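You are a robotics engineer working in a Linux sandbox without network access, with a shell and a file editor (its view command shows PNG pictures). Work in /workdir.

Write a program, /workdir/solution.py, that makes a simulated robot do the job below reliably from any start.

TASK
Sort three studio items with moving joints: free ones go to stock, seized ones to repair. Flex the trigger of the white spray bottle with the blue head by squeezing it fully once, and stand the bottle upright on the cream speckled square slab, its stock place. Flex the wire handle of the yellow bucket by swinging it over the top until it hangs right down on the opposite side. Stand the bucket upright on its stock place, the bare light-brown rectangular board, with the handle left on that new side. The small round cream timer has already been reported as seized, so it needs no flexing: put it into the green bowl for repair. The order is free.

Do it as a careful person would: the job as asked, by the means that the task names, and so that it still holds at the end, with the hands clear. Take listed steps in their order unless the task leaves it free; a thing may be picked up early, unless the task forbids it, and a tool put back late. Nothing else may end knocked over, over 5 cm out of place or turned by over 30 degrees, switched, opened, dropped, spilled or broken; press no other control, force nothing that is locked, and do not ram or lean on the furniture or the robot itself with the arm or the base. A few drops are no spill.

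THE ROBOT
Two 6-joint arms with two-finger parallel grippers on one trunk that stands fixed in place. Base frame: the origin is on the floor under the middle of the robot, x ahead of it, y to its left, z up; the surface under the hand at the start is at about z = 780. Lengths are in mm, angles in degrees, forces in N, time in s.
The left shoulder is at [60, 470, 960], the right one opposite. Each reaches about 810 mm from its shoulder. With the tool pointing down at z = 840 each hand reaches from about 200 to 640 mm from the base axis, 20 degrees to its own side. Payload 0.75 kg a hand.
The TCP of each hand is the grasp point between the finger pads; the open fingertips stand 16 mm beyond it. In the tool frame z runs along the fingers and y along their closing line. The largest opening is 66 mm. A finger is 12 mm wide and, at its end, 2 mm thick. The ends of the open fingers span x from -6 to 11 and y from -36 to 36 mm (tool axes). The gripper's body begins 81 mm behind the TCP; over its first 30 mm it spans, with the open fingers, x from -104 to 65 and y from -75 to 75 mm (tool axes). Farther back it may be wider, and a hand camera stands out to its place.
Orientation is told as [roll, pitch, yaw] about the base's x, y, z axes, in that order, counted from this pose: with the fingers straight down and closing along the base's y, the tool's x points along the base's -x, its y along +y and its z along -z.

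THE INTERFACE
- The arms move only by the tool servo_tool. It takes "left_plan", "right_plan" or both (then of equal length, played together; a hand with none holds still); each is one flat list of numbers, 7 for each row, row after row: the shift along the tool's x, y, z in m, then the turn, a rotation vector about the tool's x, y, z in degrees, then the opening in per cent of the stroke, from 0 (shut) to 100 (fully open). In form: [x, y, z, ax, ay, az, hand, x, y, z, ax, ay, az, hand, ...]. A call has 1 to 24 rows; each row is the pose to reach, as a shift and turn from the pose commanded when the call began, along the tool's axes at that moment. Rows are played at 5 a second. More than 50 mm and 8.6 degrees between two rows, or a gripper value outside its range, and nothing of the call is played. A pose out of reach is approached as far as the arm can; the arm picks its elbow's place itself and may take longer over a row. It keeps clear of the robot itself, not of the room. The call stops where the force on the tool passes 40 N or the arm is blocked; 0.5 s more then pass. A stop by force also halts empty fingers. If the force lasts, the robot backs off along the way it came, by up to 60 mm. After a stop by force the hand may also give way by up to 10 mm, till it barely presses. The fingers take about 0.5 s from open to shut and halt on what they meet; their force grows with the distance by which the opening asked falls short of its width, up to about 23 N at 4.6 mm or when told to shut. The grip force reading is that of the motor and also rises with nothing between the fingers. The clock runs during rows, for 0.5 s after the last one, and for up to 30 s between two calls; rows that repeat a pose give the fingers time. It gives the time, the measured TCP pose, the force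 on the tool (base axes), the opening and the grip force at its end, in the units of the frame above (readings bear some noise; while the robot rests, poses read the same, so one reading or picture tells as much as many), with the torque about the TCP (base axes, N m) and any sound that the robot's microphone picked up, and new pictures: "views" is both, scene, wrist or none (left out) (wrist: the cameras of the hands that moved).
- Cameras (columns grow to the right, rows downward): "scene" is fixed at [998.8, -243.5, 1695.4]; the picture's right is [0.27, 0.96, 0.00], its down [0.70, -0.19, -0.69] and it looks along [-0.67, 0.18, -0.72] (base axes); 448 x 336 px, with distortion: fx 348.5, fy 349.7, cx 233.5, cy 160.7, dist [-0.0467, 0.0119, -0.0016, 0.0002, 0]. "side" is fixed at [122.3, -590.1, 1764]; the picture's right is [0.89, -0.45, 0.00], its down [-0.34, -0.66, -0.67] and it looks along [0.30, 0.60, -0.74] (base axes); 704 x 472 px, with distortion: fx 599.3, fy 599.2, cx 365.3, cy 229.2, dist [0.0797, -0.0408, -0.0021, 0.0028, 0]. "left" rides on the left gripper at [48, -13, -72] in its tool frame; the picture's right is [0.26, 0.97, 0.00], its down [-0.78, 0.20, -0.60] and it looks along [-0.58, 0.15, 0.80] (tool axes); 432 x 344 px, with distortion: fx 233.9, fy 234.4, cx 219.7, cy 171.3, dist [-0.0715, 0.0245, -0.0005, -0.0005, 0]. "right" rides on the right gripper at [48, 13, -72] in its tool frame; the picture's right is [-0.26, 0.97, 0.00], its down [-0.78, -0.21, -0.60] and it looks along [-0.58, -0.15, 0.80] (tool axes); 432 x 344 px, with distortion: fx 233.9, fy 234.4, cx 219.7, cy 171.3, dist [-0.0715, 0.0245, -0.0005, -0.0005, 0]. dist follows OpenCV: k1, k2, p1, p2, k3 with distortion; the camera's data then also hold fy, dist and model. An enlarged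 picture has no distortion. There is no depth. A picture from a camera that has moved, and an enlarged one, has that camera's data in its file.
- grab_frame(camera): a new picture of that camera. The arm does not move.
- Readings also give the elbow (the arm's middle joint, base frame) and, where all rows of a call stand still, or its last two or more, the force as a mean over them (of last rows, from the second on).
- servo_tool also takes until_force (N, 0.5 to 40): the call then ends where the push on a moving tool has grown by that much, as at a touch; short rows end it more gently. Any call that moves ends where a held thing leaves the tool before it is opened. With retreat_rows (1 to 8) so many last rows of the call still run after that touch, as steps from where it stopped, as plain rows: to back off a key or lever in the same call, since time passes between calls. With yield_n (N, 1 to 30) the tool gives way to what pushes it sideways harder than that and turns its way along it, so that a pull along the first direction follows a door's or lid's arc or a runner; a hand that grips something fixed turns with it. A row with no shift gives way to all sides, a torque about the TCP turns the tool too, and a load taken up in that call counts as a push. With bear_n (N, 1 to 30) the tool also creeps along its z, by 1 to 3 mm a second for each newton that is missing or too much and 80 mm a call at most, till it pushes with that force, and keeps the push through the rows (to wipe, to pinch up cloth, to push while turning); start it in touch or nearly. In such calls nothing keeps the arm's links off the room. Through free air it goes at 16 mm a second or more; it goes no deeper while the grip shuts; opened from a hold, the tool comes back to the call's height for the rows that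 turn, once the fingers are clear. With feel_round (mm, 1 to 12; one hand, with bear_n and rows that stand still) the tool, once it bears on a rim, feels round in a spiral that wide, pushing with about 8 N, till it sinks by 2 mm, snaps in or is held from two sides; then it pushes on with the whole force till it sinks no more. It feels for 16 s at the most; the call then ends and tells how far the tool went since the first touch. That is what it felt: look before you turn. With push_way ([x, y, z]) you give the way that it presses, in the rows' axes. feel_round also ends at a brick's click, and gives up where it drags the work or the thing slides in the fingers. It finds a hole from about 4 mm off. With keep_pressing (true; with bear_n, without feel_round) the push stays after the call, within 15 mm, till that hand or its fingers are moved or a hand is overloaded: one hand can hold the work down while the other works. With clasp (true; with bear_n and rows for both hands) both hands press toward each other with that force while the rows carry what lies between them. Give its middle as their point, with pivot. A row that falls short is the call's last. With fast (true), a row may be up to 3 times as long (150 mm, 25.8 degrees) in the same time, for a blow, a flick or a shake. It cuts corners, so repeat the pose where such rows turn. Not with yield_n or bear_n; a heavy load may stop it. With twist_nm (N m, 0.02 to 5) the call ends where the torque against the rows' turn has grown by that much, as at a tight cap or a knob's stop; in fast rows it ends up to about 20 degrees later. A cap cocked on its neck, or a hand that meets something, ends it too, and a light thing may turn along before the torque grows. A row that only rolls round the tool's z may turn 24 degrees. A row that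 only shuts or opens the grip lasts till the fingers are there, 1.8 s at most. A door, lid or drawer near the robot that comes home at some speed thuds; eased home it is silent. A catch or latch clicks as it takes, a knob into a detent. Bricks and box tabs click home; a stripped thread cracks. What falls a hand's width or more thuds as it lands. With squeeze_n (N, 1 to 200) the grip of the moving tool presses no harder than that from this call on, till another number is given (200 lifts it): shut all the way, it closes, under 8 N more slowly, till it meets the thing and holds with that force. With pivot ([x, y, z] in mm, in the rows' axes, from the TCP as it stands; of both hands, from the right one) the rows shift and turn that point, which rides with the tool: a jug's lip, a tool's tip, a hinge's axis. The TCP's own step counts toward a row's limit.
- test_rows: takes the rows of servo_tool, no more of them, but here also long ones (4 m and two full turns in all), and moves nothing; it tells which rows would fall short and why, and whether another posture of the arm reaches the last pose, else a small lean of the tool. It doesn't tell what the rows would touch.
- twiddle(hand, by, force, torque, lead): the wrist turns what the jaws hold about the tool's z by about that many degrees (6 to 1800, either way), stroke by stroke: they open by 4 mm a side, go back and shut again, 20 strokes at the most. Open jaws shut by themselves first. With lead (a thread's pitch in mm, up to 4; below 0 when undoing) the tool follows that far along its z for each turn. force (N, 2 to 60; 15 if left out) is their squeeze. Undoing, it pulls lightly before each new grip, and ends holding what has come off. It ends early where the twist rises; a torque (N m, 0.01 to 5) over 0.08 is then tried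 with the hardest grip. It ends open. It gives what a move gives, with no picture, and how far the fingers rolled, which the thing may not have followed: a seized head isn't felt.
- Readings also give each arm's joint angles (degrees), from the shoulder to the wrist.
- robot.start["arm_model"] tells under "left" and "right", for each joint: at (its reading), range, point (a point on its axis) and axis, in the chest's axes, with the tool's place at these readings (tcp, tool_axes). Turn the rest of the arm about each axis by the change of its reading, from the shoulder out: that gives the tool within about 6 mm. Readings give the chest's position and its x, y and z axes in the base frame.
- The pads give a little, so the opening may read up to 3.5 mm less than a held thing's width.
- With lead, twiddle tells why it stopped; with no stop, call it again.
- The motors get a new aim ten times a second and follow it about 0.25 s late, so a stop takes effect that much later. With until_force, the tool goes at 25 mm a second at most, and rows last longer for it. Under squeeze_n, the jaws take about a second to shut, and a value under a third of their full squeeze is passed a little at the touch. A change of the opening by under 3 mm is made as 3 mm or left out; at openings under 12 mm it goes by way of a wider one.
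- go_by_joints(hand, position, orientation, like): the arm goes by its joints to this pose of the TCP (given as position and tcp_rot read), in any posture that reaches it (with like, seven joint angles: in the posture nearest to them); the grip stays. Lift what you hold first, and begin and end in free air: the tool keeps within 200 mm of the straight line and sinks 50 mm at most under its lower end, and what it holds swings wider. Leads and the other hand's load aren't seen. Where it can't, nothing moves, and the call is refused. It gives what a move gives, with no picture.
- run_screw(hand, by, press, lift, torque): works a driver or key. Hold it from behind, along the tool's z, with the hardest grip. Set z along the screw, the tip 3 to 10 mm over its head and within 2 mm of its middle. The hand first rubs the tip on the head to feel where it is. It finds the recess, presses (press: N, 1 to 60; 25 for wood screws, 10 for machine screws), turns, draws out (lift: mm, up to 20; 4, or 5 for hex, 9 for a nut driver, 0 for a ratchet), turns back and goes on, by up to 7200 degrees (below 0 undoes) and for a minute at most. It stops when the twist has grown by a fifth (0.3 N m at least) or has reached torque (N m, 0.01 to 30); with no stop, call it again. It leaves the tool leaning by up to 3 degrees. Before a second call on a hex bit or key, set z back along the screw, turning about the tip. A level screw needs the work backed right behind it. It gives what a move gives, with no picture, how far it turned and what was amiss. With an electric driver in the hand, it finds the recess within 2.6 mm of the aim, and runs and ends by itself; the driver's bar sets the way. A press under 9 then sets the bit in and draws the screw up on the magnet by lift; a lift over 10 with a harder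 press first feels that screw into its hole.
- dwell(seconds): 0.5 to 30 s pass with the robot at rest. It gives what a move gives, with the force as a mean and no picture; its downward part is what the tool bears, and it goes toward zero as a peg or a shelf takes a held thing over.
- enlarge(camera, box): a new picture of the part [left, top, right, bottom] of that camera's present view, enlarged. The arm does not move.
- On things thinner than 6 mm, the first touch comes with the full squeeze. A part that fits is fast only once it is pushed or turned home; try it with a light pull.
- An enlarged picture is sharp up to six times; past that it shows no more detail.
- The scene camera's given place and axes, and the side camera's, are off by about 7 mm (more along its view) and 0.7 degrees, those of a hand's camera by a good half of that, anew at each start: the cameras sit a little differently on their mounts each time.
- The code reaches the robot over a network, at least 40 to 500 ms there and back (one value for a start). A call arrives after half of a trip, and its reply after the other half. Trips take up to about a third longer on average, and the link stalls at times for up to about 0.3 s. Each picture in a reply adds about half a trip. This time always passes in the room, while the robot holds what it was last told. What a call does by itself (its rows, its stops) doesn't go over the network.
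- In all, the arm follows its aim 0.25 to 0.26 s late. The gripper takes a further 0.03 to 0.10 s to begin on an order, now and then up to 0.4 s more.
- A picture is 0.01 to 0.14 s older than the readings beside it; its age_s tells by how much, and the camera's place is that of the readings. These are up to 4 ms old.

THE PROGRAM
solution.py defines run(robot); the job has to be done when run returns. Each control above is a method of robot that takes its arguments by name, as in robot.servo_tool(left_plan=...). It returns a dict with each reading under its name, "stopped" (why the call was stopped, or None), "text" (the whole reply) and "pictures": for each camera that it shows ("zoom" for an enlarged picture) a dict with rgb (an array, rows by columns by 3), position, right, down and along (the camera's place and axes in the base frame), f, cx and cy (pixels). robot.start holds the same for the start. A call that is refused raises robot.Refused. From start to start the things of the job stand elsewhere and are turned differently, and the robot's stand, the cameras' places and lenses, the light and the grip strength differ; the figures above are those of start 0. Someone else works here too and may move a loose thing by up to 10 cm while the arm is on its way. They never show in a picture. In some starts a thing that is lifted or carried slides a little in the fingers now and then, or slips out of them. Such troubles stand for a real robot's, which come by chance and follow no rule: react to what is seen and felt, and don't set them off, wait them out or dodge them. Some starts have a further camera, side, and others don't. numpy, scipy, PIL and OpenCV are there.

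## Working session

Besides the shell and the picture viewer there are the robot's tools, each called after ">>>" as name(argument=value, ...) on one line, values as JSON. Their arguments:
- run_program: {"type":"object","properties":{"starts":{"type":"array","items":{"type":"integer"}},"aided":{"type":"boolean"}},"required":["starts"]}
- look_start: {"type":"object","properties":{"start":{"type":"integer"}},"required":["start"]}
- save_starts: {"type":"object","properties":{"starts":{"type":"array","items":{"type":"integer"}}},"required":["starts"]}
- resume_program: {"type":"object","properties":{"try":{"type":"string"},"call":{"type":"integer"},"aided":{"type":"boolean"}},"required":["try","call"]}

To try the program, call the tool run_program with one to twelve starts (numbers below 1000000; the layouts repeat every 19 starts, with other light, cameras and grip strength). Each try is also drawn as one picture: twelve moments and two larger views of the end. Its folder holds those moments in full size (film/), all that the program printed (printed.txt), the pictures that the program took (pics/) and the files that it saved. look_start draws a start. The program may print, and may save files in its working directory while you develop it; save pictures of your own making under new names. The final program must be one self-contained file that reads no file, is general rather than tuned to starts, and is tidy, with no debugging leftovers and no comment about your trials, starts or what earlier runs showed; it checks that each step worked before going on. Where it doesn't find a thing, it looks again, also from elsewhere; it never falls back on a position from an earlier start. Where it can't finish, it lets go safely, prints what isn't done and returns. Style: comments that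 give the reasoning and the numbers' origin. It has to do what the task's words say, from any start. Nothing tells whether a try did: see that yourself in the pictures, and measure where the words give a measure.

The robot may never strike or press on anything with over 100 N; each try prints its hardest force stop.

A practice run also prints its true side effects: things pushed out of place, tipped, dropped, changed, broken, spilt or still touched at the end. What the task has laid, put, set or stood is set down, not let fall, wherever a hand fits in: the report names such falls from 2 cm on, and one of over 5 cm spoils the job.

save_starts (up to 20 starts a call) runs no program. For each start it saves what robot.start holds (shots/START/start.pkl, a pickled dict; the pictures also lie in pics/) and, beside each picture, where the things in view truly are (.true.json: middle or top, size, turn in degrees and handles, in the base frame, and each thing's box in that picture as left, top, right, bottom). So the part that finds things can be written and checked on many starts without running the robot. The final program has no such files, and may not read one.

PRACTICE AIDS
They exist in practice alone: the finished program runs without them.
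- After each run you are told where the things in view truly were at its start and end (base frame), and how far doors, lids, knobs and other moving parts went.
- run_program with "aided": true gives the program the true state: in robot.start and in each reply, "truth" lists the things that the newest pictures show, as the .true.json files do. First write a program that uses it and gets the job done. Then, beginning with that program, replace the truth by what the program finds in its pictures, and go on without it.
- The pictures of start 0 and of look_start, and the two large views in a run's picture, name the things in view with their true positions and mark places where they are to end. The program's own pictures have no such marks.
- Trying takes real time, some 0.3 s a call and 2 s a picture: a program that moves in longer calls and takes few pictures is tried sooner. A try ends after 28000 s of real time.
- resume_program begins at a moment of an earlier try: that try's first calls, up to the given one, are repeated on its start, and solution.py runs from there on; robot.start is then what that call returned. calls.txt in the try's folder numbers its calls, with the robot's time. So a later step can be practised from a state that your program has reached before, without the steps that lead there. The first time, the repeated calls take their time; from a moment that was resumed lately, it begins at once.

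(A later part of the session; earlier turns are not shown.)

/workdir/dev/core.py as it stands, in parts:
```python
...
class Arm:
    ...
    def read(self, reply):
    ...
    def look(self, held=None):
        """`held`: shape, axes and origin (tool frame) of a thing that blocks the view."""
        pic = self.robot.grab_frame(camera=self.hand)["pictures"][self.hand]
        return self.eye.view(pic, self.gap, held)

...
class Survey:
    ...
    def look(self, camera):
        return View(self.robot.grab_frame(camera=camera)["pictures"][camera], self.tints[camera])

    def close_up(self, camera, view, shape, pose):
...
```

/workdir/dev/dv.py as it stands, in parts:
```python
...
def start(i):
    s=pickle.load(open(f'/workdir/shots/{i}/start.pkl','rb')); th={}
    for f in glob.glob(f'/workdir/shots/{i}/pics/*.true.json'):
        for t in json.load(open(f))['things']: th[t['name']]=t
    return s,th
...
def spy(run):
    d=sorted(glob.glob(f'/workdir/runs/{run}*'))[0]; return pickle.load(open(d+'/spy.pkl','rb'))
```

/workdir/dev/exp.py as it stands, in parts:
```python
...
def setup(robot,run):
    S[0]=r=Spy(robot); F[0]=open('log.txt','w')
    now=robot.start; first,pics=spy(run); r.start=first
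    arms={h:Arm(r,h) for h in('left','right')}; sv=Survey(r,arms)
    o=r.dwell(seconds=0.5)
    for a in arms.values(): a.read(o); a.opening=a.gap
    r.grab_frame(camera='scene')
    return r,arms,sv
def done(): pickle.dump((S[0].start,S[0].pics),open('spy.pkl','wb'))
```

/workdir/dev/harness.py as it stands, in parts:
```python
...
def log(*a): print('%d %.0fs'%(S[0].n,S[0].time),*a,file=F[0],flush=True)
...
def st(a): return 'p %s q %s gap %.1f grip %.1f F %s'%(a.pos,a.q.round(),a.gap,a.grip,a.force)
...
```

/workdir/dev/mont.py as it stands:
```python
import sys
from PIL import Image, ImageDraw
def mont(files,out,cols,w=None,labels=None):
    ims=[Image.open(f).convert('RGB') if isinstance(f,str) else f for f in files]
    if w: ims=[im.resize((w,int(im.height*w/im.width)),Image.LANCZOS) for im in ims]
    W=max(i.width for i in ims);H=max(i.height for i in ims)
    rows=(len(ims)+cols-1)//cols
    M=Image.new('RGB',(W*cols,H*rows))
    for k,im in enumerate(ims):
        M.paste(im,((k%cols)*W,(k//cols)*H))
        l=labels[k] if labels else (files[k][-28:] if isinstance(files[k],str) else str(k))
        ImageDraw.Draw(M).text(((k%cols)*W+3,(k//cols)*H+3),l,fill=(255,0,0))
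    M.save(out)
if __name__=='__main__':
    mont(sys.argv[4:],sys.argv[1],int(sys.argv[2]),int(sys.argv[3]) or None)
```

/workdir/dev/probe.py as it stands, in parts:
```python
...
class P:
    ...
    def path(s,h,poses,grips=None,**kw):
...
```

```bash
cd /workdir; cat dev/harness.py dev/stub.py dev/exp.py dev/ed.py dev/t_p.py dev/build.sh; ls runs | tail -40
```

```text
"dev wrapper: logs what core does, with truth when aided"
import sys,os,traceback; sys.path.insert(0,'/workdir/dev')
import core
from dv import *
class Spy:
    def __init__(s,robot):
        s._r=robot; s.start=robot.start; s.Refused=robot.Refused; s.th={t['name']:t for t in robot.start.get('truth',[]) or []}; s.last=robot.start; s.n=0; s.time=robot.start['time']; s.pics=[]; s.prev={}
    def __getattr__(s,name):
        f=getattr(s._r,name)
        def call(**kw):
            o=f(**kw); s.n+=1
            for t in o.get('truth',[]) or []: s.th[t['name']]=t
            if 'time' in o and 'left_position' in o: s.last=o
            if 'time' in o: s.time=o['time']
            if o.get('pictures'): s.pics.append((s.n,name,kw if name!='servo_tool' else {},o['pictures'],dict(s.th))); s.changes()
            if o.get('stopped'): log('STOP',o['stopped'][:110])
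            if o.get('sound'): log('SOUND',o['sound'])
            return o
        return call
    def changes(s):
        for k,n in list(NAMES.items())+[('handle','reclaim bucket handle'),('trigger','trigger of the water sprayer')]:
            t=s.th.get(n)
            if t is None: continue
            v=vec(t['now']) if k in('handle','trigger') else vec(*t['centre'],t['yaw'],t.get('tilt',0))
            if k in s.prev and np.abs(v-s.prev[k]).max()>1.5: log('  TRUE',k,v); s.prev[k]=v
            s.prev.setdefault(k,v)
S=[None]; F=[None]; V=[]
def log(*a): print('%d %.0fs'%(S[0].n,S[0].time),*a,file=F[0],flush=True)
def wrapm(cls,name,after):
    f=getattr(cls,name)
    def g(self,*a,**k):
        r=f(self,*a,**k)
        try: after(self,r,*a,**k)
        except Exception as e: log('LOGERR',name,repr(e))
        return r
    setattr(cls,name,g)
def name_of(shape): return next((k for k,v in THINGS.items() if v is shape),'bucket+h')
def upd(t,r,view,reach):
    log('  track',name_of(t.shape),r,t.x,'sup %.2f'%t.support); overlay(view,[(t.shape,Track.seen_by(view)(t.x))],1).save('v%03d.jpg'%S[0].n)
wrapm(Track,'update',upd)
def sighted(s,r,cam,shape,*a):
    T=true_pose(name_of(shape),S[0].th)
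    log('  sight',cam,name_of(shape),'%.2f'%r[0],r[1],'' if T is None or r[1] is None else 'err %s'%(r[1]-T)[:2])
wrapm(Survey,'sight',sighted)
def st(a): return 'p %s q %s gap %.1f grip %.1f F %s'%(a.pos,a.q.round(),a.gap,a.grip,a.force)
def fing(a,r,*x,**k):
    log('fingers',a.hand,x,k,st(a))
    if S[0].th and TRUTH[0]: S[0].grab_frame(camera=a.hand)
TRUTH=[True]
wrapm(Arm,'fingers',fing)
wrapm(Arm,'travel',lambda a,r,*x,**k:log('travel',a.hand,st(a)))
def sd(j,r,level,*a):
    log('set_down level %.1f'%level,st(j.arm))
    if S[0].th: S[0].grab_frame(camera='scene')
wrapm(Job,'set_down',sd)
wrapm(Survey,'confirm',lambda s,r,n:log('confirm',n,r))
def pk(j,r,*a):
    log('picked',a,st(j.arm))
    if S[0].th: S[0].grab_frame(camera='scene')
wrapm(Job,'pick_up',pk)
wrapm(Job,'close_in',lambda j,r,track,name,stations,*a:log('close_in',name,'err',rot_z(-track.yaw)@(j.arm.pos-track.to_hand(*stations[-1])[0])))
wrapm(core,'match_handle',lambda v,r,placed,pose,side:(log('match_handle',side,pose[3],np.array(r).round(2).tolist()),overlay(v,[(bucket_with_handle(r[2]),placed(np.r_[pose[:3],r[1],pose[4:]]))],1).save('v%03d.jpg'%S[0].n)))
wrapm(BucketJob,'swing_plan',lambda j,r,*a:log('plan',r and (r[0].hand,r[2:])))
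wrapm(BucketJob,'rim_plan',lambda j,r,*a:log('rim_plan',r[0].hand,r[1:3],r[4:]))
_fit=core.fit; _sw=core.sweep; last={}
def fit2(view,shape,placed,start,mean,*a):
    r=_fit(view,shape,placed,start,mean,*a); last[shape]=(placed(r[0]),r[0],r[2],np.array(mean))
    return r
def sw2(view,shape,*a):
    r=_sw(view,shape,*a)
    if shape is ROLLER: last['m']=max(last.get('m',0),r.max())
    return r
core.fit=fit2; core.sweep=sw2
def fol(t,r,view,swing,**k):
    R,B=last[ROLLER],last[BUCKET]; d=(rot_z(t.yaw)@rot_y(swing)).T@(R[1]-R[3])[:3]
    log('  follow %.0f: roller %.2f+%.2f d %s sw %.1f rim %.2f d %s -> %s'%(swing,last.pop('m',0),R[2],d[1:],R[1][7],B[2],(B[1]-B[3])[:3],t.x))
    overlay(view,[(ROLLER,R[0]),(BUCKET,B[0])],1).save('v%03d.jpg'%S[0].n)
wrapm(HandleTrack,'follow',fol)
wrapm(Survey,'hanging',lambda s,r,*a:log('hanging',None if r is None else r.ravel()))
def _print(*a): log('PRINT',*a); print(*a)
core.print=_print
def run(robot):
    S[0]=Spy(robot); F[0]=open('log.txt','w')
    try: core.run(S[0])
    except Exception: log(traceback.format_exc()); print(traceback.format_exc()[-400:])
    finally: pickle.dump((robot.start,S[0].pics),open('spy.pkl','wb'))
import sys; sys.path.insert(0,'/workdir/dev')
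from harness import run
"helpers for experiments from a resumed moment"
import sys; sys.path.insert(0,'/workdir/dev')
import harness,core
from harness import *
def setup(robot,run):
    S[0]=r=Spy(robot); F[0]=open('log.txt','w')
    now=robot.start; first,pics=spy(run); r.start=first
    arms={h:Arm(r,h) for h in('left','right')}; sv=Survey(r,arms)
    o=r.dwell(seconds=0.5)
    for a in arms.values(): a.read(o); a.opening=a.gap
    r.grab_frame(camera='scene')
    return r,arms,sv
def done(): pickle.dump((S[0].start,S[0].pics),open('spy.pkl','wb'))
def sub(f,a,b):
    f='/workdir/dev/parts/'+f if '/' not in f else f
    s=open(f).read(); assert s.count(a)==1,(f,a,s.count(a)); open(f,'w').write(s.replace(a,b))
def cut(f,a,b,new):
    "replace from the start of a up to the start of b"
    f='/workdir/dev/parts/'+f if '/' not in f else f
    s=open(f).read(); assert s.count(a)==1,(f,a,s.count(a)); i=s.index(a); j=s.index(b,i+1) if b else len(s); open(f,'w').write(s[:i]+new+s[j:])
from dv import *
import sys,os
# t_p.py cols width run:call[:cam] ...
fs=[]
for a in sys.argv[3:]:
    run,call,*cam=a.split(':'); s,p=spy(run); x=min(p,key=lambda x:abs(x[0]-int(call))); k=list(x[3])[0]
    f=f'/tmp/{run[-6:]}_{x[0]}_{k}.png'; Image.fromarray(x[3][k]['rgb']).save(f); fs.append(f)
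os.system(f'python3 /workdir/dev/mont.py /workdir/dev/m.png {sys.argv[1]} {sys.argv[2]} '+' '.join(fs))
cat /workdir/dev/parts/*.py > /workdir/dev/core.py
019_start0
020_start1
020_start11
020_start2
020_start3
020_start5
020_start7
021_start5
022_start5
023_start5
024_start11
024_start5
024_start7
025_start11
025_start5
025_start7
026_start209
026_start213
026_start218
027_start209
027_start213
028_start209
029_start209
030_start209
031_start209
032_start213
033_start213
034_start213
035_start305
035_start307
035_start312
035_start313
035_start314
035_start316
035_start317
035_start318
035_start319
035_start320
035_start321
035_start322
```

```bash
cd /workdir/runs; ls 035_start314; awk '$1>=120 && $1<=330' 035_start314/log.txt | grep -v "  track\|sight\|follow" | cut -c1-220 | head -90
```

```text
calls.txt
film
film.png
log.txt
pics
printed.txt
solution.py
spy.pkl
v034.jpg
v038.jpg
v041.jpg
v047.jpg
v051.jpg
v060.jpg
v062.jpg
v070.jpg
v085.jpg
v087.jpg
v089.jpg
v091.jpg
v094.jpg
v112.jpg
v126.jpg
v128.jpg
v130.jpg
v171.jpg
v173.jpg
v176.jpg
v178.jpg
v182.jpg
v523.jpg
v525.jpg
v527.jpg
v529.jpg
v531.jpg
v534.jpg
v536.jpg
v538.jpg
v540.jpg
v542.jpg
v546.jpg
v548.jpg
v550.jpg
v552.jpg
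v554.jpg
v556.jpg
v558.jpg
v560.jpg
v562.jpg
v565.jpg
v567.jpg
v592.jpg
v594.jpg
v596.jpg
v598.jpg
v600.jpg
v602.jpg
v604.jpg
v606.jpg
v608.jpg
v610.jpg
v626.jpg
v628.jpg
v631.jpg
125 150s travel left p [389.4  26.6 939.6] q [ 74.  40.  88.  88. -76. -52.] gap 43.6 grip 0.0 F [-4.3 17.6  4.3]
130 154s close_in bottle err [-1.3 -0.3 -0.3]
132 158s fingers left (0,) {} p [515.9  33.  927.7] q [ 60.  47.  78.  77. -62. -58.] gap 28.4 grip 20.1 F [-10.1  15.2   5.3]
137 164s picked ('bottle', 30.0, 32.0) p [514.9  33.4 959.4] q [ 60.  43.  78.  78. -61. -61.] gap 30.6 grip 19.4 F [ 11.7 -20.4 -11.6]
138 164s   TRUE bottle [506.  58. 886. -90.  11.]
144 173s   TRUE bottle [511. 275. 895. -87.  13.]
145 173s confirm slab True
147 176s STOP stopped in row 3 (left hand): the force on the tool changed by as much as was asked; the commanded pose now li
148 177s STOP stopped in row 3 (left hand): the force on the tool changed by as much as was asked; the commanded pose now li
148 177s PRINT spray bottle flexed and on the slab: the load came to rest too high; looking again
152 185s STOP stopped in row 4 (left hand): the force on the tool changed by as much as was asked; the commanded pose now li
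153 186s STOP stopped in row 3 (left hand): the force on the tool changed by as much as was asked; the commanded pose now li
153 186s PRINT the load came to rest too high
154 188s fingers left (44.1,) {} p [515.2  34.  951.3] q [ 60.  44.  78.  78. -62. -61.] gap 44.0 grip 0.0 F [  7.1 -13.6  -4.4]
155 188s   TRUE bottle [501.  53. 885. -87.  11.]
159 203s travel left p [ 298.3  473.3 1158.1] q [ -1. -20.  92.   0. 108.  -1.] gap 44.1 grip 0.1 F [ 4.7 -0.2  3.6]
160 203s   TRUE bottle [502.  56. 885. -94.   9.]
161 203s confirm slab True
170 222s travel left p [383.5  26.6 945.9] q [ 74.  38.  92.  85. -74. -50.] gap 44.1 grip 0.2 F [-3.3  5.9  5.2]
182 232s close_in bottle err [-0.6  1.5 -1.5]
185 237s fingers left (0,) {} p [506.2  31.6 931.6] q [ 60.  43.  82.  79. -56. -59.] gap 27.9 grip 20.0 F [-5.3  8.4  1.9]
188 241s picked ('bottle', 30.0, 32.0) p [505.8  32.  964.9] q [ 60.  39.  82.  81. -55. -64.] gap 28.6 grip 20.0 F [  0.4  -0.6 -12.1]
189 241s   TRUE bottle [512.  56. 912. -95.   4.]
191 245s   TRUE bottle [521. 277. 914. -95.   5.]
192 245s confirm slab True
194 250s STOP stopped in row 12 (left hand): the force on the tool changed by as much as was asked; the commanded pose now l
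194 250s set_down level 942.9 p [518.4 252.9 942.7] q [ 38.  21. 125.  42. -54. -25.] gap 28.6 grip 20.1 F [ 0.3 -0.5 -3.4]
195 250s   TRUE bottle [524. 276. 894. -95.   5.]
196 252s fingers left (44.0,) {} p [518.3 252.2 942.5] q [ 38.  21. 125.  42. -54. -25.] gap 43.6 grip 0.0 F [-0.3 -0.6 -2.3]
197 252s   TRUE slab [527. 272. 785.  93.   0.]
197 252s   TRUE bottle [695. 322. 810. -77.  98.]
200 266s travel left p [ 297.2  470.8 1160.7] q [ -0. -20.  91.   0. 109.  -0.] gap 43.6 grip 0.2 F [-3.5 -1.3 -9.4]
202 266s confirm slab True
211 275s travel left p [ 206.   325.5 1159. ] q [ 45. -19.  92.  -0. 118.  -0.] gap 43.6 grip 0.0 F [ -5.2   6.1 -10.5]
224 285s travel left p [ 301.2  469.1 1157.4] q [  0. -19.  91.   0. 109.  -0.] gap 43.6 grip 0.1 F [-10.8  -1.4  -9.2]
225 288s travel right p [ 206.2 -323.  1159.6] q [ 46. -19.  91.  -0. 119.   0.] gap 66.0 grip 0.0 F [6.2 5.  5.7]
238 298s travel right p [ 299.2 -471.1 1160.4] q [ -0. -19.  90.   0. 109.  -0.] gap 66.0 grip 0.1 F [-5.   1.3 -6.4]
239 300s travel left p [ 258.5  417.4 1162.8] q [ 15. -19.  90.   0. 120.  -0.] gap 43.6 grip 0.1 F [ 0.5  1.2 -2.2]
252 310s travel left p [ 300.7  471.6 1156. ] q [ -0. -19.  91.   0. 109.  -0.] gap 43.6 grip 0.0 F [11.9 -0.9  8.8]
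253 311s travel right p [ 261.9 -419.5 1160. ] q [ 14. -19.  91.  -0. 118.  -1.] gap 66.0 grip 0.1 F [5.8 0.6 6.2]
263 319s travel right p [ 296.5 -468.2 1157.6] q [  1. -19.  91.  -0. 110.   0.] gap 66.0 grip 0.1 F [-2.3  1.6 -6.6]
263 319s PRINT spray bottle flexed and on the slab: the bottle is not to be seen; looking again
265 319s confirm slab True
274 327s travel left p [ 205.7  323.2 1161.2] q [ 46. -19.  91.  -1. 119.   0.] gap 43.6 grip 0.0 F [-0.5  2.5 -9.6]
287 337s travel left p [ 298.2  469.3 1153. ] q [  0. -20.  92.   0. 108.  -0.] gap 43.6 grip 0.0 F [12.8 -1.4 12.5]
288 340s travel right p [ 207.8 -325.3 1162.2] q [ 45. -19.  91.  -0. 119.  -0.] gap 66.0 grip 0.0 F [ 2.1 -0.3 -5.8]
301 350s travel right p [ 298.5 -473.5 1157.5] q [ -1. -20.  91.   0. 109.  -1.] gap 66.0 grip 0.2 F [0.8 1.1 1.5]
302 351s travel left p [ 257.7  417.9 1164.1] q [ 14. -20.  91.   0. 119.  -0.] gap 43.6 grip 0.1 F [ -3.2   2.  -11.6]
315 362s travel left p [ 301.   471.4 1158.8] q [ -0. -19.  91.  -0. 109.  -0.] gap 43.6 grip 0.0 F [-7.7 -1.4 -6.7]
316 363s travel right p [ 260.  -415.5 1160.9] q [ 16. -20.  91.  -0. 118.   0.] gap 66.0 grip 0.1 F [-2.  -1.6 -7.8]
326 372s travel right p [ 296.4 -468.8 1159.9] q [  0. -20.  91.   0. 110.  -0.] gap 66.0 grip 0.0 F [-4.4  1.  -8.2]
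326 372s PRINT spray bottle flexed and on the slab: the bottle is not to be seen; looking again
328 372s confirm slab True
```

```bash
cd /workdir/runs; awk '$1>=120 && $1<=200' 035_start316/log.txt | grep -v "  track\|sight\|follow" | cut -c1-220 | head -50; cat /workdir/dev/dv.py
```

```text
122 178s travel left p [401.1  38.6 944.4] q [ 71.  35.  98.  79. -68. -46.] gap 43.5 grip 0.0 F [-0.1 -1.8  5.2]
128 184s close_in bottle err [-0.9 -0.8  0.4]
131 190s fingers left (0,) {} p [518.2  18.8 926.1] q [ 59.  47.  80.  70. -57. -54.] gap 29.1 grip 22.6 F [-6.5  9.5  3.8]
136 197s picked ('bottle', 30.0, 32.0) p [517.1  18.2 959.3] q [ 59.  43.  80.  72. -55. -58.] gap 30.9 grip 22.9 F [ 11.4 -22.1  -6.6]
137 197s   TRUE bottle [ 510.   40.  885. -101.   14.]
140 204s   TRUE bottle [467. 313. 893. -74.  23.]
141 204s confirm slab True
143 209s STOP stopped in row 4 (left hand): the force on the tool changed by as much as was asked; the commanded pose now li
144 211s STOP stopped in row 5 (left hand): the force on the tool changed by as much as was asked; the commanded pose now li
144 211s PRINT spray bottle flexed and on the slab: the load came to rest too high; looking again
149 222s STOP stopped in row 4 (left hand): the force on the tool changed by as much as was asked; the commanded pose now li
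150 224s STOP stopped in row 4 (left hand): the force on the tool changed by as much as was asked; the commanded pose now li
150 224s PRINT the load came to rest too high
151 226s fingers left (43.4,) {} p [519.9  19.1 952.2] q [ 58.  44.  80.  71. -56. -57.] gap 43.5 grip 0.0 F [ 2.6 -1.8 -0.7]
152 226s   TRUE bottle [572.  60. 811. -84.  90.]
156 242s travel left p [ 296.6  470.2 1160. ] q [ -0. -20.  91.   0. 109.  -0.] gap 43.5 grip 0.1 F [ 3.8 -0.1  0.5]
158 242s confirm slab True
167 255s travel left p [ 206.5  326.8 1159.8] q [ 44. -19.  91.  -0. 119.  -0.] gap 43.5 grip 0.0 F [-4.8  5.8 -9.3]
180 270s travel left p [ 300.1  469.7 1156.7] q [ -0. -19.  91.   0. 109.  -1.] gap 43.5 grip 0.1 F [-10.6  -1.   -8.9]
181 272s travel right p [ 203.8 -327.  1161.7] q [ 45. -20.  91.  -0. 119.   0.] gap 66.0 grip 0.0 F [-3.1 -4.9 -5.9]
194 287s travel right p [ 301.3 -465.2 1158.8] q [  1. -19.  90.   0. 109.   1.] gap 66.0 grip 0.1 F [-10.    0.7 -10.3]
195 288s travel left p [ 261.6  417.9 1161.3] q [ 15. -19.  90.  -0. 119.  -0.] gap 43.5 grip 0.1 F [ 0.3  2.3 -1.8]
from core import *
import json,pickle,glob,time
from PIL import Image
from mont import mont
np.set_printoptions(precision=1,suppress=True,linewidth=170)
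NAMES={'timer':'kitchen timer','bowl':'scrap bowl','slab':'kiln shelf','board':'spare board','bottle':'water sprayer','bucket':'reclaim bucket'}
SHAPES={'timer':TIMER,'bowl':BOWL,'slab':SLAB,'board':BOARD,'bottle':BOTTLE,'bucket':BUCKET}
def true_pose(name,th):
    t=th.get(NAMES[name])
    if t is None: return None
    c=vec(*t['centre'][:2],t['foot_top_z'][0]); yaw=t['yaw']
    if name=='bottle': yaw+=180; c-=rot_z(yaw)[:,0]*13
    if name in('board','bucket'): yaw+=90
    return vec(*c,wrap(yaw))
def start(i):
    s=pickle.load(open(f'/workdir/shots/{i}/start.pkl','rb')); th={}
    for f in glob.glob(f'/workdir/shots/{i}/pics/*.true.json'):
        for t in json.load(open(f))['things']: th[t['name']]=t
    return s,th
def loadpic(path):
    p=json.load(open(path.replace('.png','.json'))); p['rgb']=np.array(Image.open(path).convert('RGB')); return p
def overlay(view,items,scale=2,crop=None):
    im=cv2.resize(view.rgb.clip(0,255).astype(np.uint8),None,fx=scale,fy=scale,interpolation=cv2.INTER_CUBIC); allp=[]
    for shape,(rot,shift) in items:
        pts,n,names=outline(view,shape,rot,shift,200*len(shape.parts)**.5); uv=view.pixels(pts@rot.T+shift); allp.append(uv)
        for u in uv:
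            if np.abs(u).max()<3000: cv2.circle(im,tuple(int(round(scale*(v+.5)-.5)) for v in u),1,(255,0,0),-1)
    im=Image.fromarray(im)
    if crop:
        uv=np.concatenate(allp); ins=np.all((uv>0)&(uv<view.size),1); uv=uv[ins] if ins.sum()>3 else np.array([[0,0],view.size]); c=(uv.min(0)+uv.max(0))/2*scale; h=max(np.ptp(uv,axis=0).max()*scale*.6,40); im=im.crop(tuple(int(v) for v in(c[0]-h,c[1]-h,c[0]+h,c[1]+h))).resize((crop,crop))
    return im
def rot_of(rpy): return Rotation.from_euler('xyz',rpy,degrees=True).as_matrix()@TOOL_DOWN
def eye_of(s,hand): return Eye(s['pictures'][hand],vec(*s[hand+'_position']),rot_of(s[hand+'_tcp_rot']),66)
def spy(run):
    d=sorted(glob.glob(f'/workdir/runs/{run}*'))[0]; return pickle.load(open(d+'/spy.pkl','rb'))
```

```bash
cd /workdir/dev; python3 - <<'E'
from dv import *
s,p=spy('035_start314')
for n,name,kw,pics,th in p:
    if 128<=n<=200: 
        t=th['water sprayer']; print(n,name,kw.get('camera'),t['centre'],t['yaw'],t.get('tilt'),t['foot_top_z'], th['kiln shelf']['centre'])
E
sed -n '186,200p' ../runs/035_start314/calls.txt | cut -c1-250; cat ../runs/035_start314/printed.txt | head -20; python3 t_p.py 3 520 035_start314:133 035_start314:138 035_start314:155 035_start314:186 035_start314:195 035_start314:197
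```

```text
128 grab_frame left [520.0, 60.0, 882.0] -89.0 0 [780.0, 984.0] [527.0, 269.0, 785.0]
130 grab_frame left [520.0, 60.0, 882.0] -89.0 0 [780.0, 984.0] [527.0, 269.0, 785.0]
133 grab_frame left [520.0, 59.0, 883.0] -90.0 1 [780.0, 985.0] [527.0, 269.0, 785.0]
138 grab_frame scene [506.0, 58.0, 886.0] -90.0 11 [779.0, 994.0] [527.0, 269.0, 785.0]
144 grab_frame side [511.0, 275.0, 895.0] -87.0 13 [785.0, 1005.0] [527.0, 269.0, 785.0]
145 enlarge side [511.0, 275.0, 895.0] -87.0 13 [785.0, 1005.0] [527.0, 269.0, 785.0]
155 grab_frame left [501.0, 53.0, 885.0] -87.0 11 [777.0, 994.0] [527.0, 269.0, 785.0]
160 grab_frame side [502.0, 56.0, 885.0] -94.0 9 [779.0, 992.0] [527.0, 269.0, 785.0]
161 enlarge side [502.0, 56.0, 885.0] -94.0 9 [779.0, 992.0] [527.0, 269.0, 785.0]
162 grab_frame scene [502.0, 56.0, 885.0] -94.0 9 [779.0, 992.0] [527.0, 269.0, 785.0]
163 enlarge scene [502.0, 56.0, 885.0] -94.0 9 [779.0, 992.0] [527.0, 269.0, 785.0]
164 enlarge scene [502.0, 56.0, 885.0] -94.0 9 [779.0, 992.0] [527.0, 269.0, 785.0]
165 enlarge scene [502.0, 56.0, 885.0] -94.0 9 [779.0, 992.0] [527.0, 269.0, 785.0]
166 grab_frame side [502.0, 56.0, 885.0] -94.0 9 [779.0, 992.0] [527.0, 269.0, 785.0]
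167 enlarge side [502.0, 56.0, 885.0] -94.0 9 [779.0, 992.0] [527.0, 269.0, 785.0]
171 grab_frame left [502.0, 56.0, 885.0] -94.0 9 [779.0, 992.0] [527.0, 269.0, 785.0]
173 grab_frame left [502.0, 56.0, 885.0] -94.0 9 [779.0, 992.0] [527.0, 269.0, 785.0]
176 grab_frame left [502.0, 56.0, 885.0] -94.0 9 [779.0, 992.0] [527.0, 269.0, 785.0]
178 grab_frame left [502.0, 56.0, 885.0] -94.0 9 [779.0, 992.0] [527.0, 269.0, 785.0]
182 grab_frame left [502.0, 56.0, 885.0] -94.0 9 [779.0, 992.0] [527.0, 269.0, 785.0]
186 grab_frame left [502.0, 56.0, 885.0] -94.0 9 [779.0, 992.0] [527.0, 269.0, 785.0]
189 grab_frame scene [512.0, 56.0, 912.0] -95.0 4 [808.0, 1016.0] [527.0, 269.0, 785.0]
191 grab_frame side [521.0, 277.0, 914.0] -95.0 5 [809.0, 1020.0] [527.0, 269.0, 785.0]
192 enlarge side [521.0, 277.0, 914.0] -95.0 5 [809.0, 1020.0] [527.0, 269.0, 785.0]
195 grab_frame scene [524.0, 276.0, 894.0] -95.0 5 [788.0, 1000.0] [527.0, 269.0, 785.0]
197 grab_frame left [695.0, 322.0, 810.0] -77.0 98 [756.0, 865.0] [527.0, 272.0, 785.0]
186 237.6 s grab_frame
187 239.7 s servo_tool
188 241.0 s servo_tool
189 241.1 s grab_frame
190 245.3 s servo_tool
191 245.4 s grab_frame
192 245.7 s enlarge
193 247.4 s servo_tool
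194 250.4 s servo_tool
195 250.6 s grab_frame
196 252.5 s servo_tool
197 252.7 s grab_frame
198 255.3 s servo_tool
199 260.7 s servo_tool
200 265.8 s servo_tool
done: timer into the bowl
spray bottle flexed and on the slab: the load came to rest too high; looking again
the load came to rest too high
spray bottle flexed and on the slab: the bottle is not to be seen; looking again
spray bottle flexed and on the slab: the bottle is not to be seen; looking again
spray bottle flexed and on the slab: the bottle is not to be seen; looking again
spray bottle flexed and on the slab: the bottle is not to be seen; looking again
spray bottle flexed and on the slab: the bottle is not to be seen; looking again
NOT done: spray bottle flexed and on the slab
done: bucket handle swung over and bucket on the board
```

View /workdir/dev/m.png

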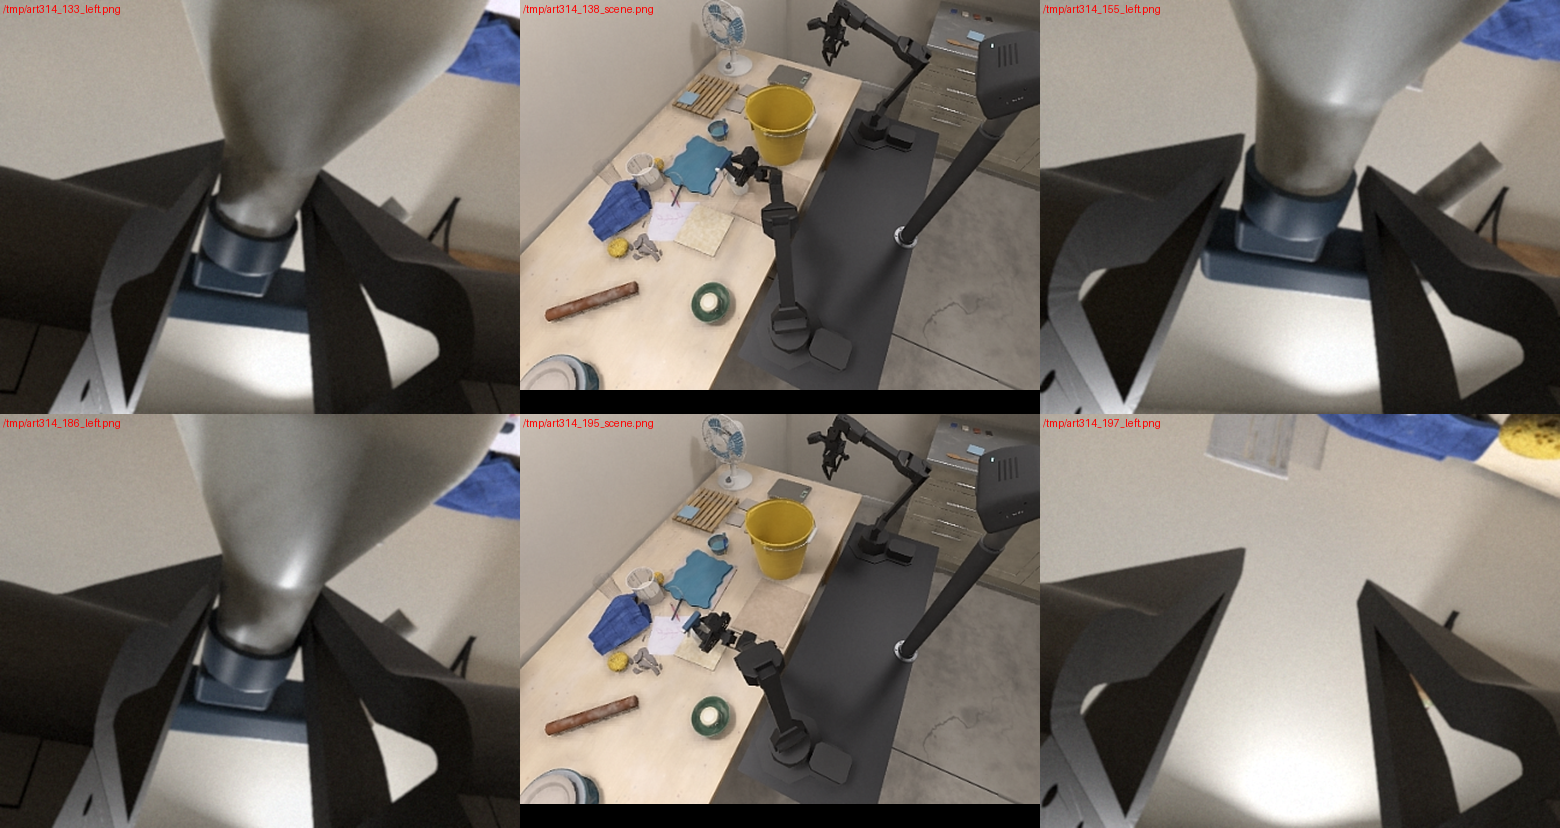

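```bash
cd /workdir; cat > solution.py <<'E'
import sys; sys.path.insert(0,'/workdir/dev')
from exp import *
def run(robot):
    r,arms,sv=setup(robot,'035_start314')
    a=arms['left']; a.opening=0
    def show(tag):
        r.grab_frame(camera='left'); r.grab_frame(camera='side'); t=r.th['water sprayer']; print(tag,harness.st(a),t['centre'],t['yaw'],t.get('tilt'),t['foot_top_z'])
    show('start')
    for g in (27,31,35,44):
        o=r.servo_tool(left_plan=[0,0,0,0,0,0,100*g/66]*2,views='none'); a.read(o); show(g)
    done()
E
grep -n "" runs/035_start314/calls.txt | sed -n '1,3p'
```

```text
1:1 0.3 s grab_frame
2:2 0.7 s enlarge
3:3 0.9 s grab_frame
```

>>> resume_program(try="035_start314", call=194, aided=true)

```text
start 314: the program ran to its end; ended at 260 s after 16 calls; force stops 0; side effects: mister tipped; mister was dropped, not set down; picture: runs/036_start314/film.png
truly, at the start (base frame, mm): kitchen timer middle [373.0, 285.0, 797.0], turned 162.0 degrees; scrap bowl middle [339.0, 500.0, 806.0], turned -101.0 degrees; reclaim bucket handle middle [297.0, -240.0, 1018.0], turned to 93.0 degrees (shut 93.0, open -93.0); trigger of the water sprayer middle [520.0, 92.0, 939.0], turned to -0.0 degrees (shut 0.0, open 22.0); water sprayer middle [520.0, 63.0, 882.0], turned -90.0 degrees; kiln shelf middle [527.0, 269.0, 785.0], turned 94.0 degrees; reclaim bucket middle [430.0, -240.0, 912.0], turned -90.0 degrees; spare board middle [350.0, 20.0, 783.0], turned -90.0 degrees; dial middle [373.0, 285.0, 828.0], turned to 0.0 degrees (shut 0.0, open 355.0); pat of clay middle [553.0, -496.0, 800.0], turned -2.0 degrees; pat of clay middle [553.0, -400.0, 800.0], turned -90.0 degrees
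truly, at the end (base frame, mm): kitchen timer middle [339.0, 504.0, 804.0], turned -163.0 degrees; scrap bowl middle [339.0, 500.0, 806.0], turned -101.0 degrees; reclaim bucket handle middle [297.0, -240.0, 1018.0], turned to 93.0 degrees (shut 93.0, open -93.0); trigger of the water sprayer middle [777.0, 326.0, 798.0], turned to -0.0 degrees (shut 0.0, open 22.0); water sprayer middle [723.0, 293.0, 809.0], turned -84.0 degrees; kiln shelf middle [524.0, 268.0, 785.0], turned 96.0 degrees; reclaim bucket middle [430.0, -240.0, 912.0], turned -90.0 degrees; spare board middle [350.0, 20.0, 783.0], turned -90.0 degrees; paper pattern middle [671.0, 290.0, 781.0], its own corners [[542.0, 327.0, 780.0], [619.0, 169.0, 780.0], [790.0, 252.0, 787.0], [728.0, 380.0, 787.0]], 100% lying open; clay scrap middle [629.0, 425.0, 783.0], turned -90.0 degrees; sgraffito tool middle [723.0, 174.0, 794.0], turned -80.0 degrees; pencil middle [722.0, 201.0, 784.0], turned -33.0 degrees; clay scrap middle [658.0, 445.0, 792.0], turned -87.0 degrees; clay scrap middle [697.0, 408.0, 783.0], turned -90.0 degrees; clay scrap middle [730.0, 432.0, 789.0], turned -89.0 degrees; dial middle [339.0, 504.0, 835.0], turned to 0.0 degrees (shut 0.0, open 355.0)
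truly, parts that move: reclaim bucket handle turns from 93 (shut) to -93 (open) degrees: 93 at the start, 93 to 93 on the way, 93 at the end; trigger of the water sprayer turns from 0 (shut) to 22 (open) degrees: -0 at the start, -0 to 22 on the way, -0 at the end; dial turns from 0 (shut) to 355 (open) degrees: 0 at the start, 0 to 0 on the way, 0 at the end
start p [518.5 252.5 942.8] q [ 38.  21. 125.  42. -54. -25.] gap 28.6 grip 19.8 F [ 0.1 -0.3 -3.7] [524.0, 276.0, 894.0] -95.0 5 [788.0, 1000.0]
27 p [518.6 252.5 942.8] q [ 38.  21. 125.  42. -54. -25.] gap 28.9 grip 4.8 F [-1.5 -1.  -1.3] [524.0, 276.0, 894.0] -95.0 5 [788.0, 1000.0]
31 p [518.4 252.3 942.1] q [ 38.  21. 125.  42. -54. -25.] gap 31.0 grip 0.1 F [ 0.1 -0.5 -2.6] [723.0, 293.0, 809.0] -84.0 90 [760.0, 858.0]
35 p [518.3 252.1 941.5] q [ 38.  21. 125.  42. -54. -25.] gap 35.0 grip 0.1 F [-0.6 -1.4 -3.4] [723.0, 293.0, 809.0] -84.0 90 [760.0, 858.0]
44 p [518.3 252.2 941.5] q [ 38.  21. 125.  42. -54. -25.] gap 44.0 grip 0.0 F [ 1.9 -0.9 -0.2] [723.0, 293.0, 809.0] -84.0 90 [760.0, 858.0]
```

```bash
cd /workdir; cat > solution.py <<'E'
import sys; sys.path.insert(0,'/workdir/dev')
from exp import *
def run(robot):
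    r,arms,sv=setup(robot,'035_start314')
    a=arms['left']; a.opening=0
    def show(tag,cam='left'):
        o=r.grab_frame(camera=cam); t=r.th['water sprayer']; print(tag,r.time,t)
    show('start')
    for cam in ('side','scene'):
        v=sv.look(cam); sv.close_up(cam,v,BOTTLE,vec(524,263,790,85))
    o=r.servo_tool(left_plan=[0,0,0,0,0,0,100*27/66]*2,views='none'); a.read(o)
    o=r.servo_tool(left_plan=[0,0,0,0,0,0,100*31/66],views='none'); a.read(o)
    for i in range(4): show(i,'side')
    done()
E
```

```text
(no output)
```

>>> resume_program(try="035_start314", call=194, aided=true)

```text
start 314: the program ran to its end; ended at 257 s after 13 calls; force stops 0; side effects: mister is still touched; picture: runs/037_start314/film.png
truly, at the start (base frame, mm): kitchen timer middle [373.0, 285.0, 797.0], turned 162.0 degrees; scrap bowl middle [339.0, 500.0, 806.0], turned -101.0 degrees; reclaim bucket handle middle [297.0, -240.0, 1018.0], turned to 93.0 degrees (shut 93.0, open -93.0); trigger of the water sprayer middle [520.0, 92.0, 939.0], turned to -0.0 degrees (shut 0.0, open 22.0); water sprayer middle [520.0, 63.0, 882.0], turned -90.0 degrees; kiln shelf middle [527.0, 269.0, 785.0], turned 94.0 degrees; reclaim bucket middle [430.0, -240.0, 912.0], turned -90.0 degrees; spare board middle [350.0, 20.0, 783.0], turned -90.0 degrees; dial middle [373.0, 285.0, 828.0], turned to 0.0 degrees (shut 0.0, open 355.0); pat of clay middle [553.0, -496.0, 800.0], turned -2.0 degrees; pat of clay middle [553.0, -400.0, 800.0], turned -90.0 degrees
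truly, at the end (base frame, mm): kitchen timer middle [339.0, 504.0, 804.0], turned -163.0 degrees; scrap bowl middle [339.0, 500.0, 806.0], turned -101.0 degrees; reclaim bucket handle middle [297.0, -240.0, 1018.0], turned to 93.0 degrees (shut 93.0, open -93.0); trigger of the water sprayer middle [540.0, 306.0, 949.0], turned to -0.0 degrees (shut 0.0, open 22.0); water sprayer middle [538.0, 276.0, 892.0], turned -93.0 degrees; kiln shelf middle [534.0, 270.0, 785.0], turned 93.0 degrees; reclaim bucket middle [430.0, -240.0, 912.0], turned -90.0 degrees; spare board middle [350.0, 20.0, 783.0], turned -90.0 degrees; paper pattern middle [670.0, 290.0, 781.0], its own corners [[541.0, 327.0, 780.0], [618.0, 169.0, 780.0], [789.0, 252.0, 786.0], [727.0, 380.0, 787.0]], 100% lying open; sgraffito tool middle [723.0, 174.0, 794.0], turned -80.0 degrees; pencil middle [722.0, 201.0, 784.0], turned -33.0 degrees; clay scrap middle [658.0, 445.0, 792.0], turned -87.0 degrees; clay scrap middle [697.0, 408.0, 783.0], turned -90.0 degrees; steel stylus middle [767.0, 289.0, 782.0], turned -77.0 degrees; clay scrap middle [730.0, 432.0, 789.0], turned -89.0 degrees; clay scrap middle [766.0, 354.0, 782.0], turned -90.0 degrees
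truly, parts that move: reclaim bucket handle turns from 93 (shut) to -93 (open) degrees: 93 at the start, 93 to 93 on the way, 93 at the end; trigger of the water sprayer turns from 0 (shut) to 22 (open) degrees: -0 at the start, -0 to -0 on the way, -0 at the end; dial turns from 0 (shut) to 355 (open) degrees: 0 at the start, 0 to 0 on the way, 0 at the end
start 251.8 {'name': 'water sprayer', 'centre': [524.0, 276.0, 894.0], 'size': [94.0, 68.0, 204.0], 'yaw': -95.0, 'tilt': 5, 'foot_top_z': [788.0, 1000.0]}
0 255.8 {'name': 'water sprayer', 'centre': [538.0, 275.0, 892.0], 'size': [94.0, 68.0, 204.0], 'yaw': -93.0, 'tilt': 1, 'foot_top_z': [790.0, 995.0]}
1 255.8 {'name': 'water sprayer', 'centre': [538.0, 275.0, 892.0], 'size': [94.0, 68.0, 204.0], 'yaw': -93.0, 'tilt': 1, 'foot_top_z': [790.0, 995.0]}
2 255.8 {'name': 'water sprayer', 'centre': [538.0, 276.0, 892.0], 'size': [94.0, 68.0, 204.0], 'yaw': -93.0, 'tilt': 1, 'foot_top_z': [790.0, 995.0]}
3 255.8 {'name': 'water sprayer', 'centre': [538.0, 276.0, 892.0], 'size': [94.0, 68.0, 204.0], 'yaw': -93.0, 'tilt': 1, 'foot_top_z': [790.0, 995.0]}
```

```bash
cd /workdir/dev; python3 - <<'E'
from dv import *
s,p=spy('037_start314')
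print([(x[0],x[1],x[2].get('camera')) for x in p])
E
python3 t_p.py 3 520 037_start314:3 037_start314:5 037_start314:7
```

```text
[(2, 'grab_frame', 'scene'), (3, 'grab_frame', 'left'), (4, 'grab_frame', 'side'), (5, 'enlarge', 'side'), (6, 'grab_frame', 'scene'), (7, 'enlarge', 'scene'), (10, 'grab_frame', 'side'), (11, 'grab_frame', 'side'), (12, 'grab_frame', 'side'), (13, 'grab_frame', 'side')]
```

View /workdir/dev/m.png

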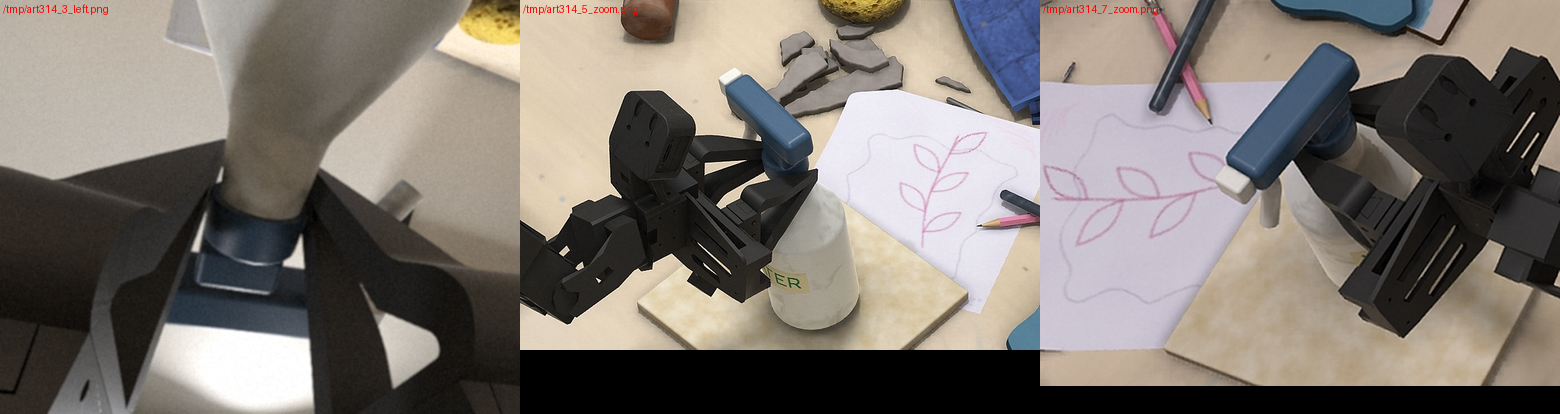

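```bash
cd /workdir; grep -h "STOP" runs/035_start314/log.txt | head -1; python3 - <<'E'
import glob,re
for f in sorted(glob.glob('/workdir/runs/035_*/log.txt')):
    L=open(f).read().split('\n'); out=[]
    for i,l in enumerate(L):
        if "picked ('bottle'" in l:
            for m in L[i:i+14]:
                if 'TRUE bottle' in m or 'TRUE slab' in m: out.append(m.split('TRUE')[1].replace('bottle','').strip())
                if 'set_down' in m: out.append('SD')
                if 'fingers' in m: out.append('REL')
                if 'travel' in m: break
            out.append('|')
    print(f[-11:-8],' '.join(out))
E
cat > solution.py <<'E'
import sys; sys.path.insert(0,'/workdir/dev')
from exp import *
def run(robot):
    r,arms,sv=setup(robot,'035_start314')
    a=arms['left']; a.opening=0
    def show(tag):
        r.grab_frame(camera='left'); r.grab_frame(camera='side'); t=r.th['water sprayer']; print(tag,a.pos,a.gap,a.grip,t['centre'],t['yaw'],t.get('tilt'),t['foot_top_z'],r.th['kiln shelf']['centre'])
    show('start')
    for f in (6,4,3,2,1):
        o=r.servo_tool(left_plan=[0,0,0,0,0,0,0]*4,views='none',squeeze_n=f); a.read(o); show(f)
    o=r.servo_tool(left_plan=[0,0,0,0,0,0,66]*2,views='none'); a.read(o); show('open')
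    done()
E
```

```text
64 58s STOP stopped in row 16 (left hand): the force on the tool changed by as much as was asked; the commanded pose now l
305 [568. -95. 915. -89.   0.] [439. -58. 916. -90.   1.] SD [440. -57. 890. -89.   2.] REL [441. -54. 889. -89.   0.] | [442. -51. 922. -89.   1.] [540. 188. 924. -89.   2.] SD [541. 189. 893. -88.   2.] REL [543. 185. 892. -88.   0.] |
307 [569.  58. 912. -90.   0.] [547. 353. 911. -88.   1.] SD [547. 354. 893. -88.   1.] REL [549. 354. 892. -88.   0.] |
312 [572.  58. 914. -93.   0.] [507. 288. 916. -91.   0.] SD [508. 290. 892. -91.   1.] REL [510. 291. 892. -91.   0.] |
313 [516.  60. 916. -97.   1.] [495. 302. 920. -98.   1.] SD [495. 300. 892. -98.   1.] REL [497. 299. 892. -98.   0.] |
314 [506.  58. 886. -90.  11.] [511. 275. 895. -87.  13.] REL [501.  53. 885. -87.  11.] | [512.  56. 912. -95.   4.] [521. 277. 914. -95.   5.] SD [524. 276. 894. -95.   5.] REL slab [527. 272. 785.  93.   0.] [695. 322. 810. -77.  98.] |
316 [ 510.   40.  885. -101.   14.] [467. 313. 893. -74.  23.] REL [572.  60. 811. -84.  90.] |
317 [520.  63. 913. -87.   0.] [533. 294. 913. -88.   1.] SD [534. 295. 893. -88.   2.] REL [534. 292. 892. -88.   0.] |
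318 [557.   3. 916. -94.   1.] [554. 272. 915. -97.   0.] SD [555. 273. 892. -97.   0.] REL |
319 [568.  54. 915. -90.   0.] [545. 318. 917. -90.   1.] SD [545. 318. 892. -90.   1.] REL |
320 [569.  63. 916. -84.   1.] [520. 283. 910. -85.   1.] SD [521. 283. 892. -85.   1.] REL [520. 281. 892. -85.   0.] |
321 [518.  62. 914. -90.   0.] [510. 294. 913. -90.   1.] SD [511. 296. 892. -90.   0.] REL |
322 [548. -81. 914. -60.   2.] [485. 154. 915. -19.   1.] SD [483. 155. 892. -19.   0.] REL |
```

>>> resume_program(try="035_start314", call=194, aided=true)

```text
start 314: the program ran to its end; ended at 264 s after 22 calls; force stops 0; side effects: mister is still touched; picture: runs/038_start314/film.png
truly, at the start (base frame, mm): kitchen timer middle [373.0, 285.0, 797.0], turned 162.0 degrees; scrap bowl middle [339.0, 500.0, 806.0], turned -101.0 degrees; reclaim bucket handle middle [297.0, -240.0, 1018.0], turned to 93.0 degrees (shut 93.0, open -93.0); trigger of the water sprayer middle [520.0, 92.0, 939.0], turned to -0.0 degrees (shut 0.0, open 22.0); water sprayer middle [520.0, 63.0, 882.0], turned -90.0 degrees; kiln shelf middle [527.0, 269.0, 785.0], turned 94.0 degrees; reclaim bucket middle [430.0, -240.0, 912.0], turned -90.0 degrees; spare board middle [350.0, 20.0, 783.0], turned -90.0 degrees; dial middle [373.0, 285.0, 828.0], turned to 0.0 degrees (shut 0.0, open 355.0); pat of clay middle [553.0, -496.0, 800.0], turned -2.0 degrees; pat of clay middle [553.0, -400.0, 800.0], turned -90.0 degrees
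truly, at the end (base frame, mm): kitchen timer middle [339.0, 504.0, 804.0], turned -163.0 degrees; scrap bowl middle [339.0, 500.0, 806.0], turned -101.0 degrees; reclaim bucket handle middle [297.0, -240.0, 1018.0], turned to 93.0 degrees (shut 93.0, open -93.0); trigger of the water sprayer middle [542.0, 312.0, 951.0], turned to -0.0 degrees (shut 0.0, open 22.0); water sprayer middle [533.0, 285.0, 893.0], turned -105.0 degrees; kiln shelf middle [528.0, 274.0, 785.0], turned 95.0 degrees; reclaim bucket middle [430.0, -240.0, 912.0], turned -90.0 degrees; spare board middle [350.0, 20.0, 783.0], turned -90.0 degrees; paper pattern middle [670.0, 290.0, 781.0], its own corners [[541.0, 327.0, 780.0], [618.0, 169.0, 780.0], [789.0, 252.0, 786.0], [727.0, 380.0, 787.0]], 100% lying open; sgraffito tool middle [723.0, 174.0, 794.0], turned -80.0 degrees; pencil middle [722.0, 201.0, 784.0], turned -33.0 degrees; clay scrap middle [658.0, 445.0, 792.0], turned -87.0 degrees; clay scrap middle [697.0, 408.0, 783.0], turned -90.0 degrees; clay scrap middle [730.0, 432.0, 789.0], turned -89.0 degrees; clay scrap middle [766.0, 354.0, 782.0], turned -90.0 degrees; dial middle [339.0, 504.0, 835.0], turned to 0.0 degrees (shut 0.0, open 355.0)
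truly, parts that move: reclaim bucket handle turns from 93 (shut) to -93 (open) degrees: 93 at the start, 93 to 93 on the way, 93 at the end; trigger of the water sprayer turns from 0 (shut) to 22 (open) degrees: -0 at the start, -0 to -0 on the way, -0 at the end; dial turns from 0 (shut) to 355 (open) degrees: 0 at the start, 0 to 0 on the way, 0 at the end
start [518.5 252.5 942.8] 28.6 19.8 [524.0, 276.0, 894.0] -95.0 5 [788.0, 1000.0] [527.0, 269.0, 785.0]
6 [518.6 252.5 942.8] 28.9 6.5 [524.0, 276.0, 894.0] -95.0 5 [788.0, 1000.0] [527.0, 269.0, 785.0]
4 [518.6 252.5 942.8] 29.0 4.5 [524.0, 276.0, 894.0] -95.0 5 [788.0, 1000.0] [527.0, 269.0, 785.0]
3 [518.5 252.5 942.8] 29.0 4.2 [524.0, 276.0, 894.0] -95.0 5 [788.0, 1000.0] [527.0, 269.0, 785.0]
2 [518.5 252.5 942.7] 29.1 2.2 [524.0, 276.0, 894.0] -95.0 5 [788.0, 1000.0] [527.0, 269.0, 785.0]
1 [518.6 252.5 942.7] 29.1 2.1 [524.0, 276.0, 894.0] -95.0 5 [788.0, 1000.0] [527.0, 269.0, 785.0]
open [518.4 252.1 942.6] 44.2 0.4 [533.0, 285.0, 893.0] -105.0 2 [790.0, 997.0] [528.0, 274.0, 785.0]
```

```bash
cd /workdir; cat > solution.py <<'E'
import sys; sys.path.insert(0,'/workdir/dev')
from exp import *
def run(robot):
    print(robot.start['text'][:900])
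    r,arms,sv=setup(robot,'035_start314')
    a=arms['left']; a.opening=0; a.side=vec(0,1,0,0,0,0)
    def show(tag):
        r.grab_frame(camera='left'); r.grab_frame(camera='side'); t=r.th['water sprayer']; print(tag,a.pos,a.gap,a.force,t['centre'],t['yaw'],t.get('tilt'),t['foot_top_z'],r.th['kiln shelf']['centre'])
    show('start')
    for k in range(7):
        d=a.rot.T@vec(0,0,0.002)
        o=r.servo_tool(left_plan=[*d,0,0,0,0]*3,views='none'); a.read(o); show(k)
        if r.th['water sprayer']['centre'][2]>894.5: break
    o=r.servo_tool(left_plan=[0,0,0,0,0,0,66]*2,views='none'); a.read(o); show('open')
    done()
E
```

```text
(no output)
```

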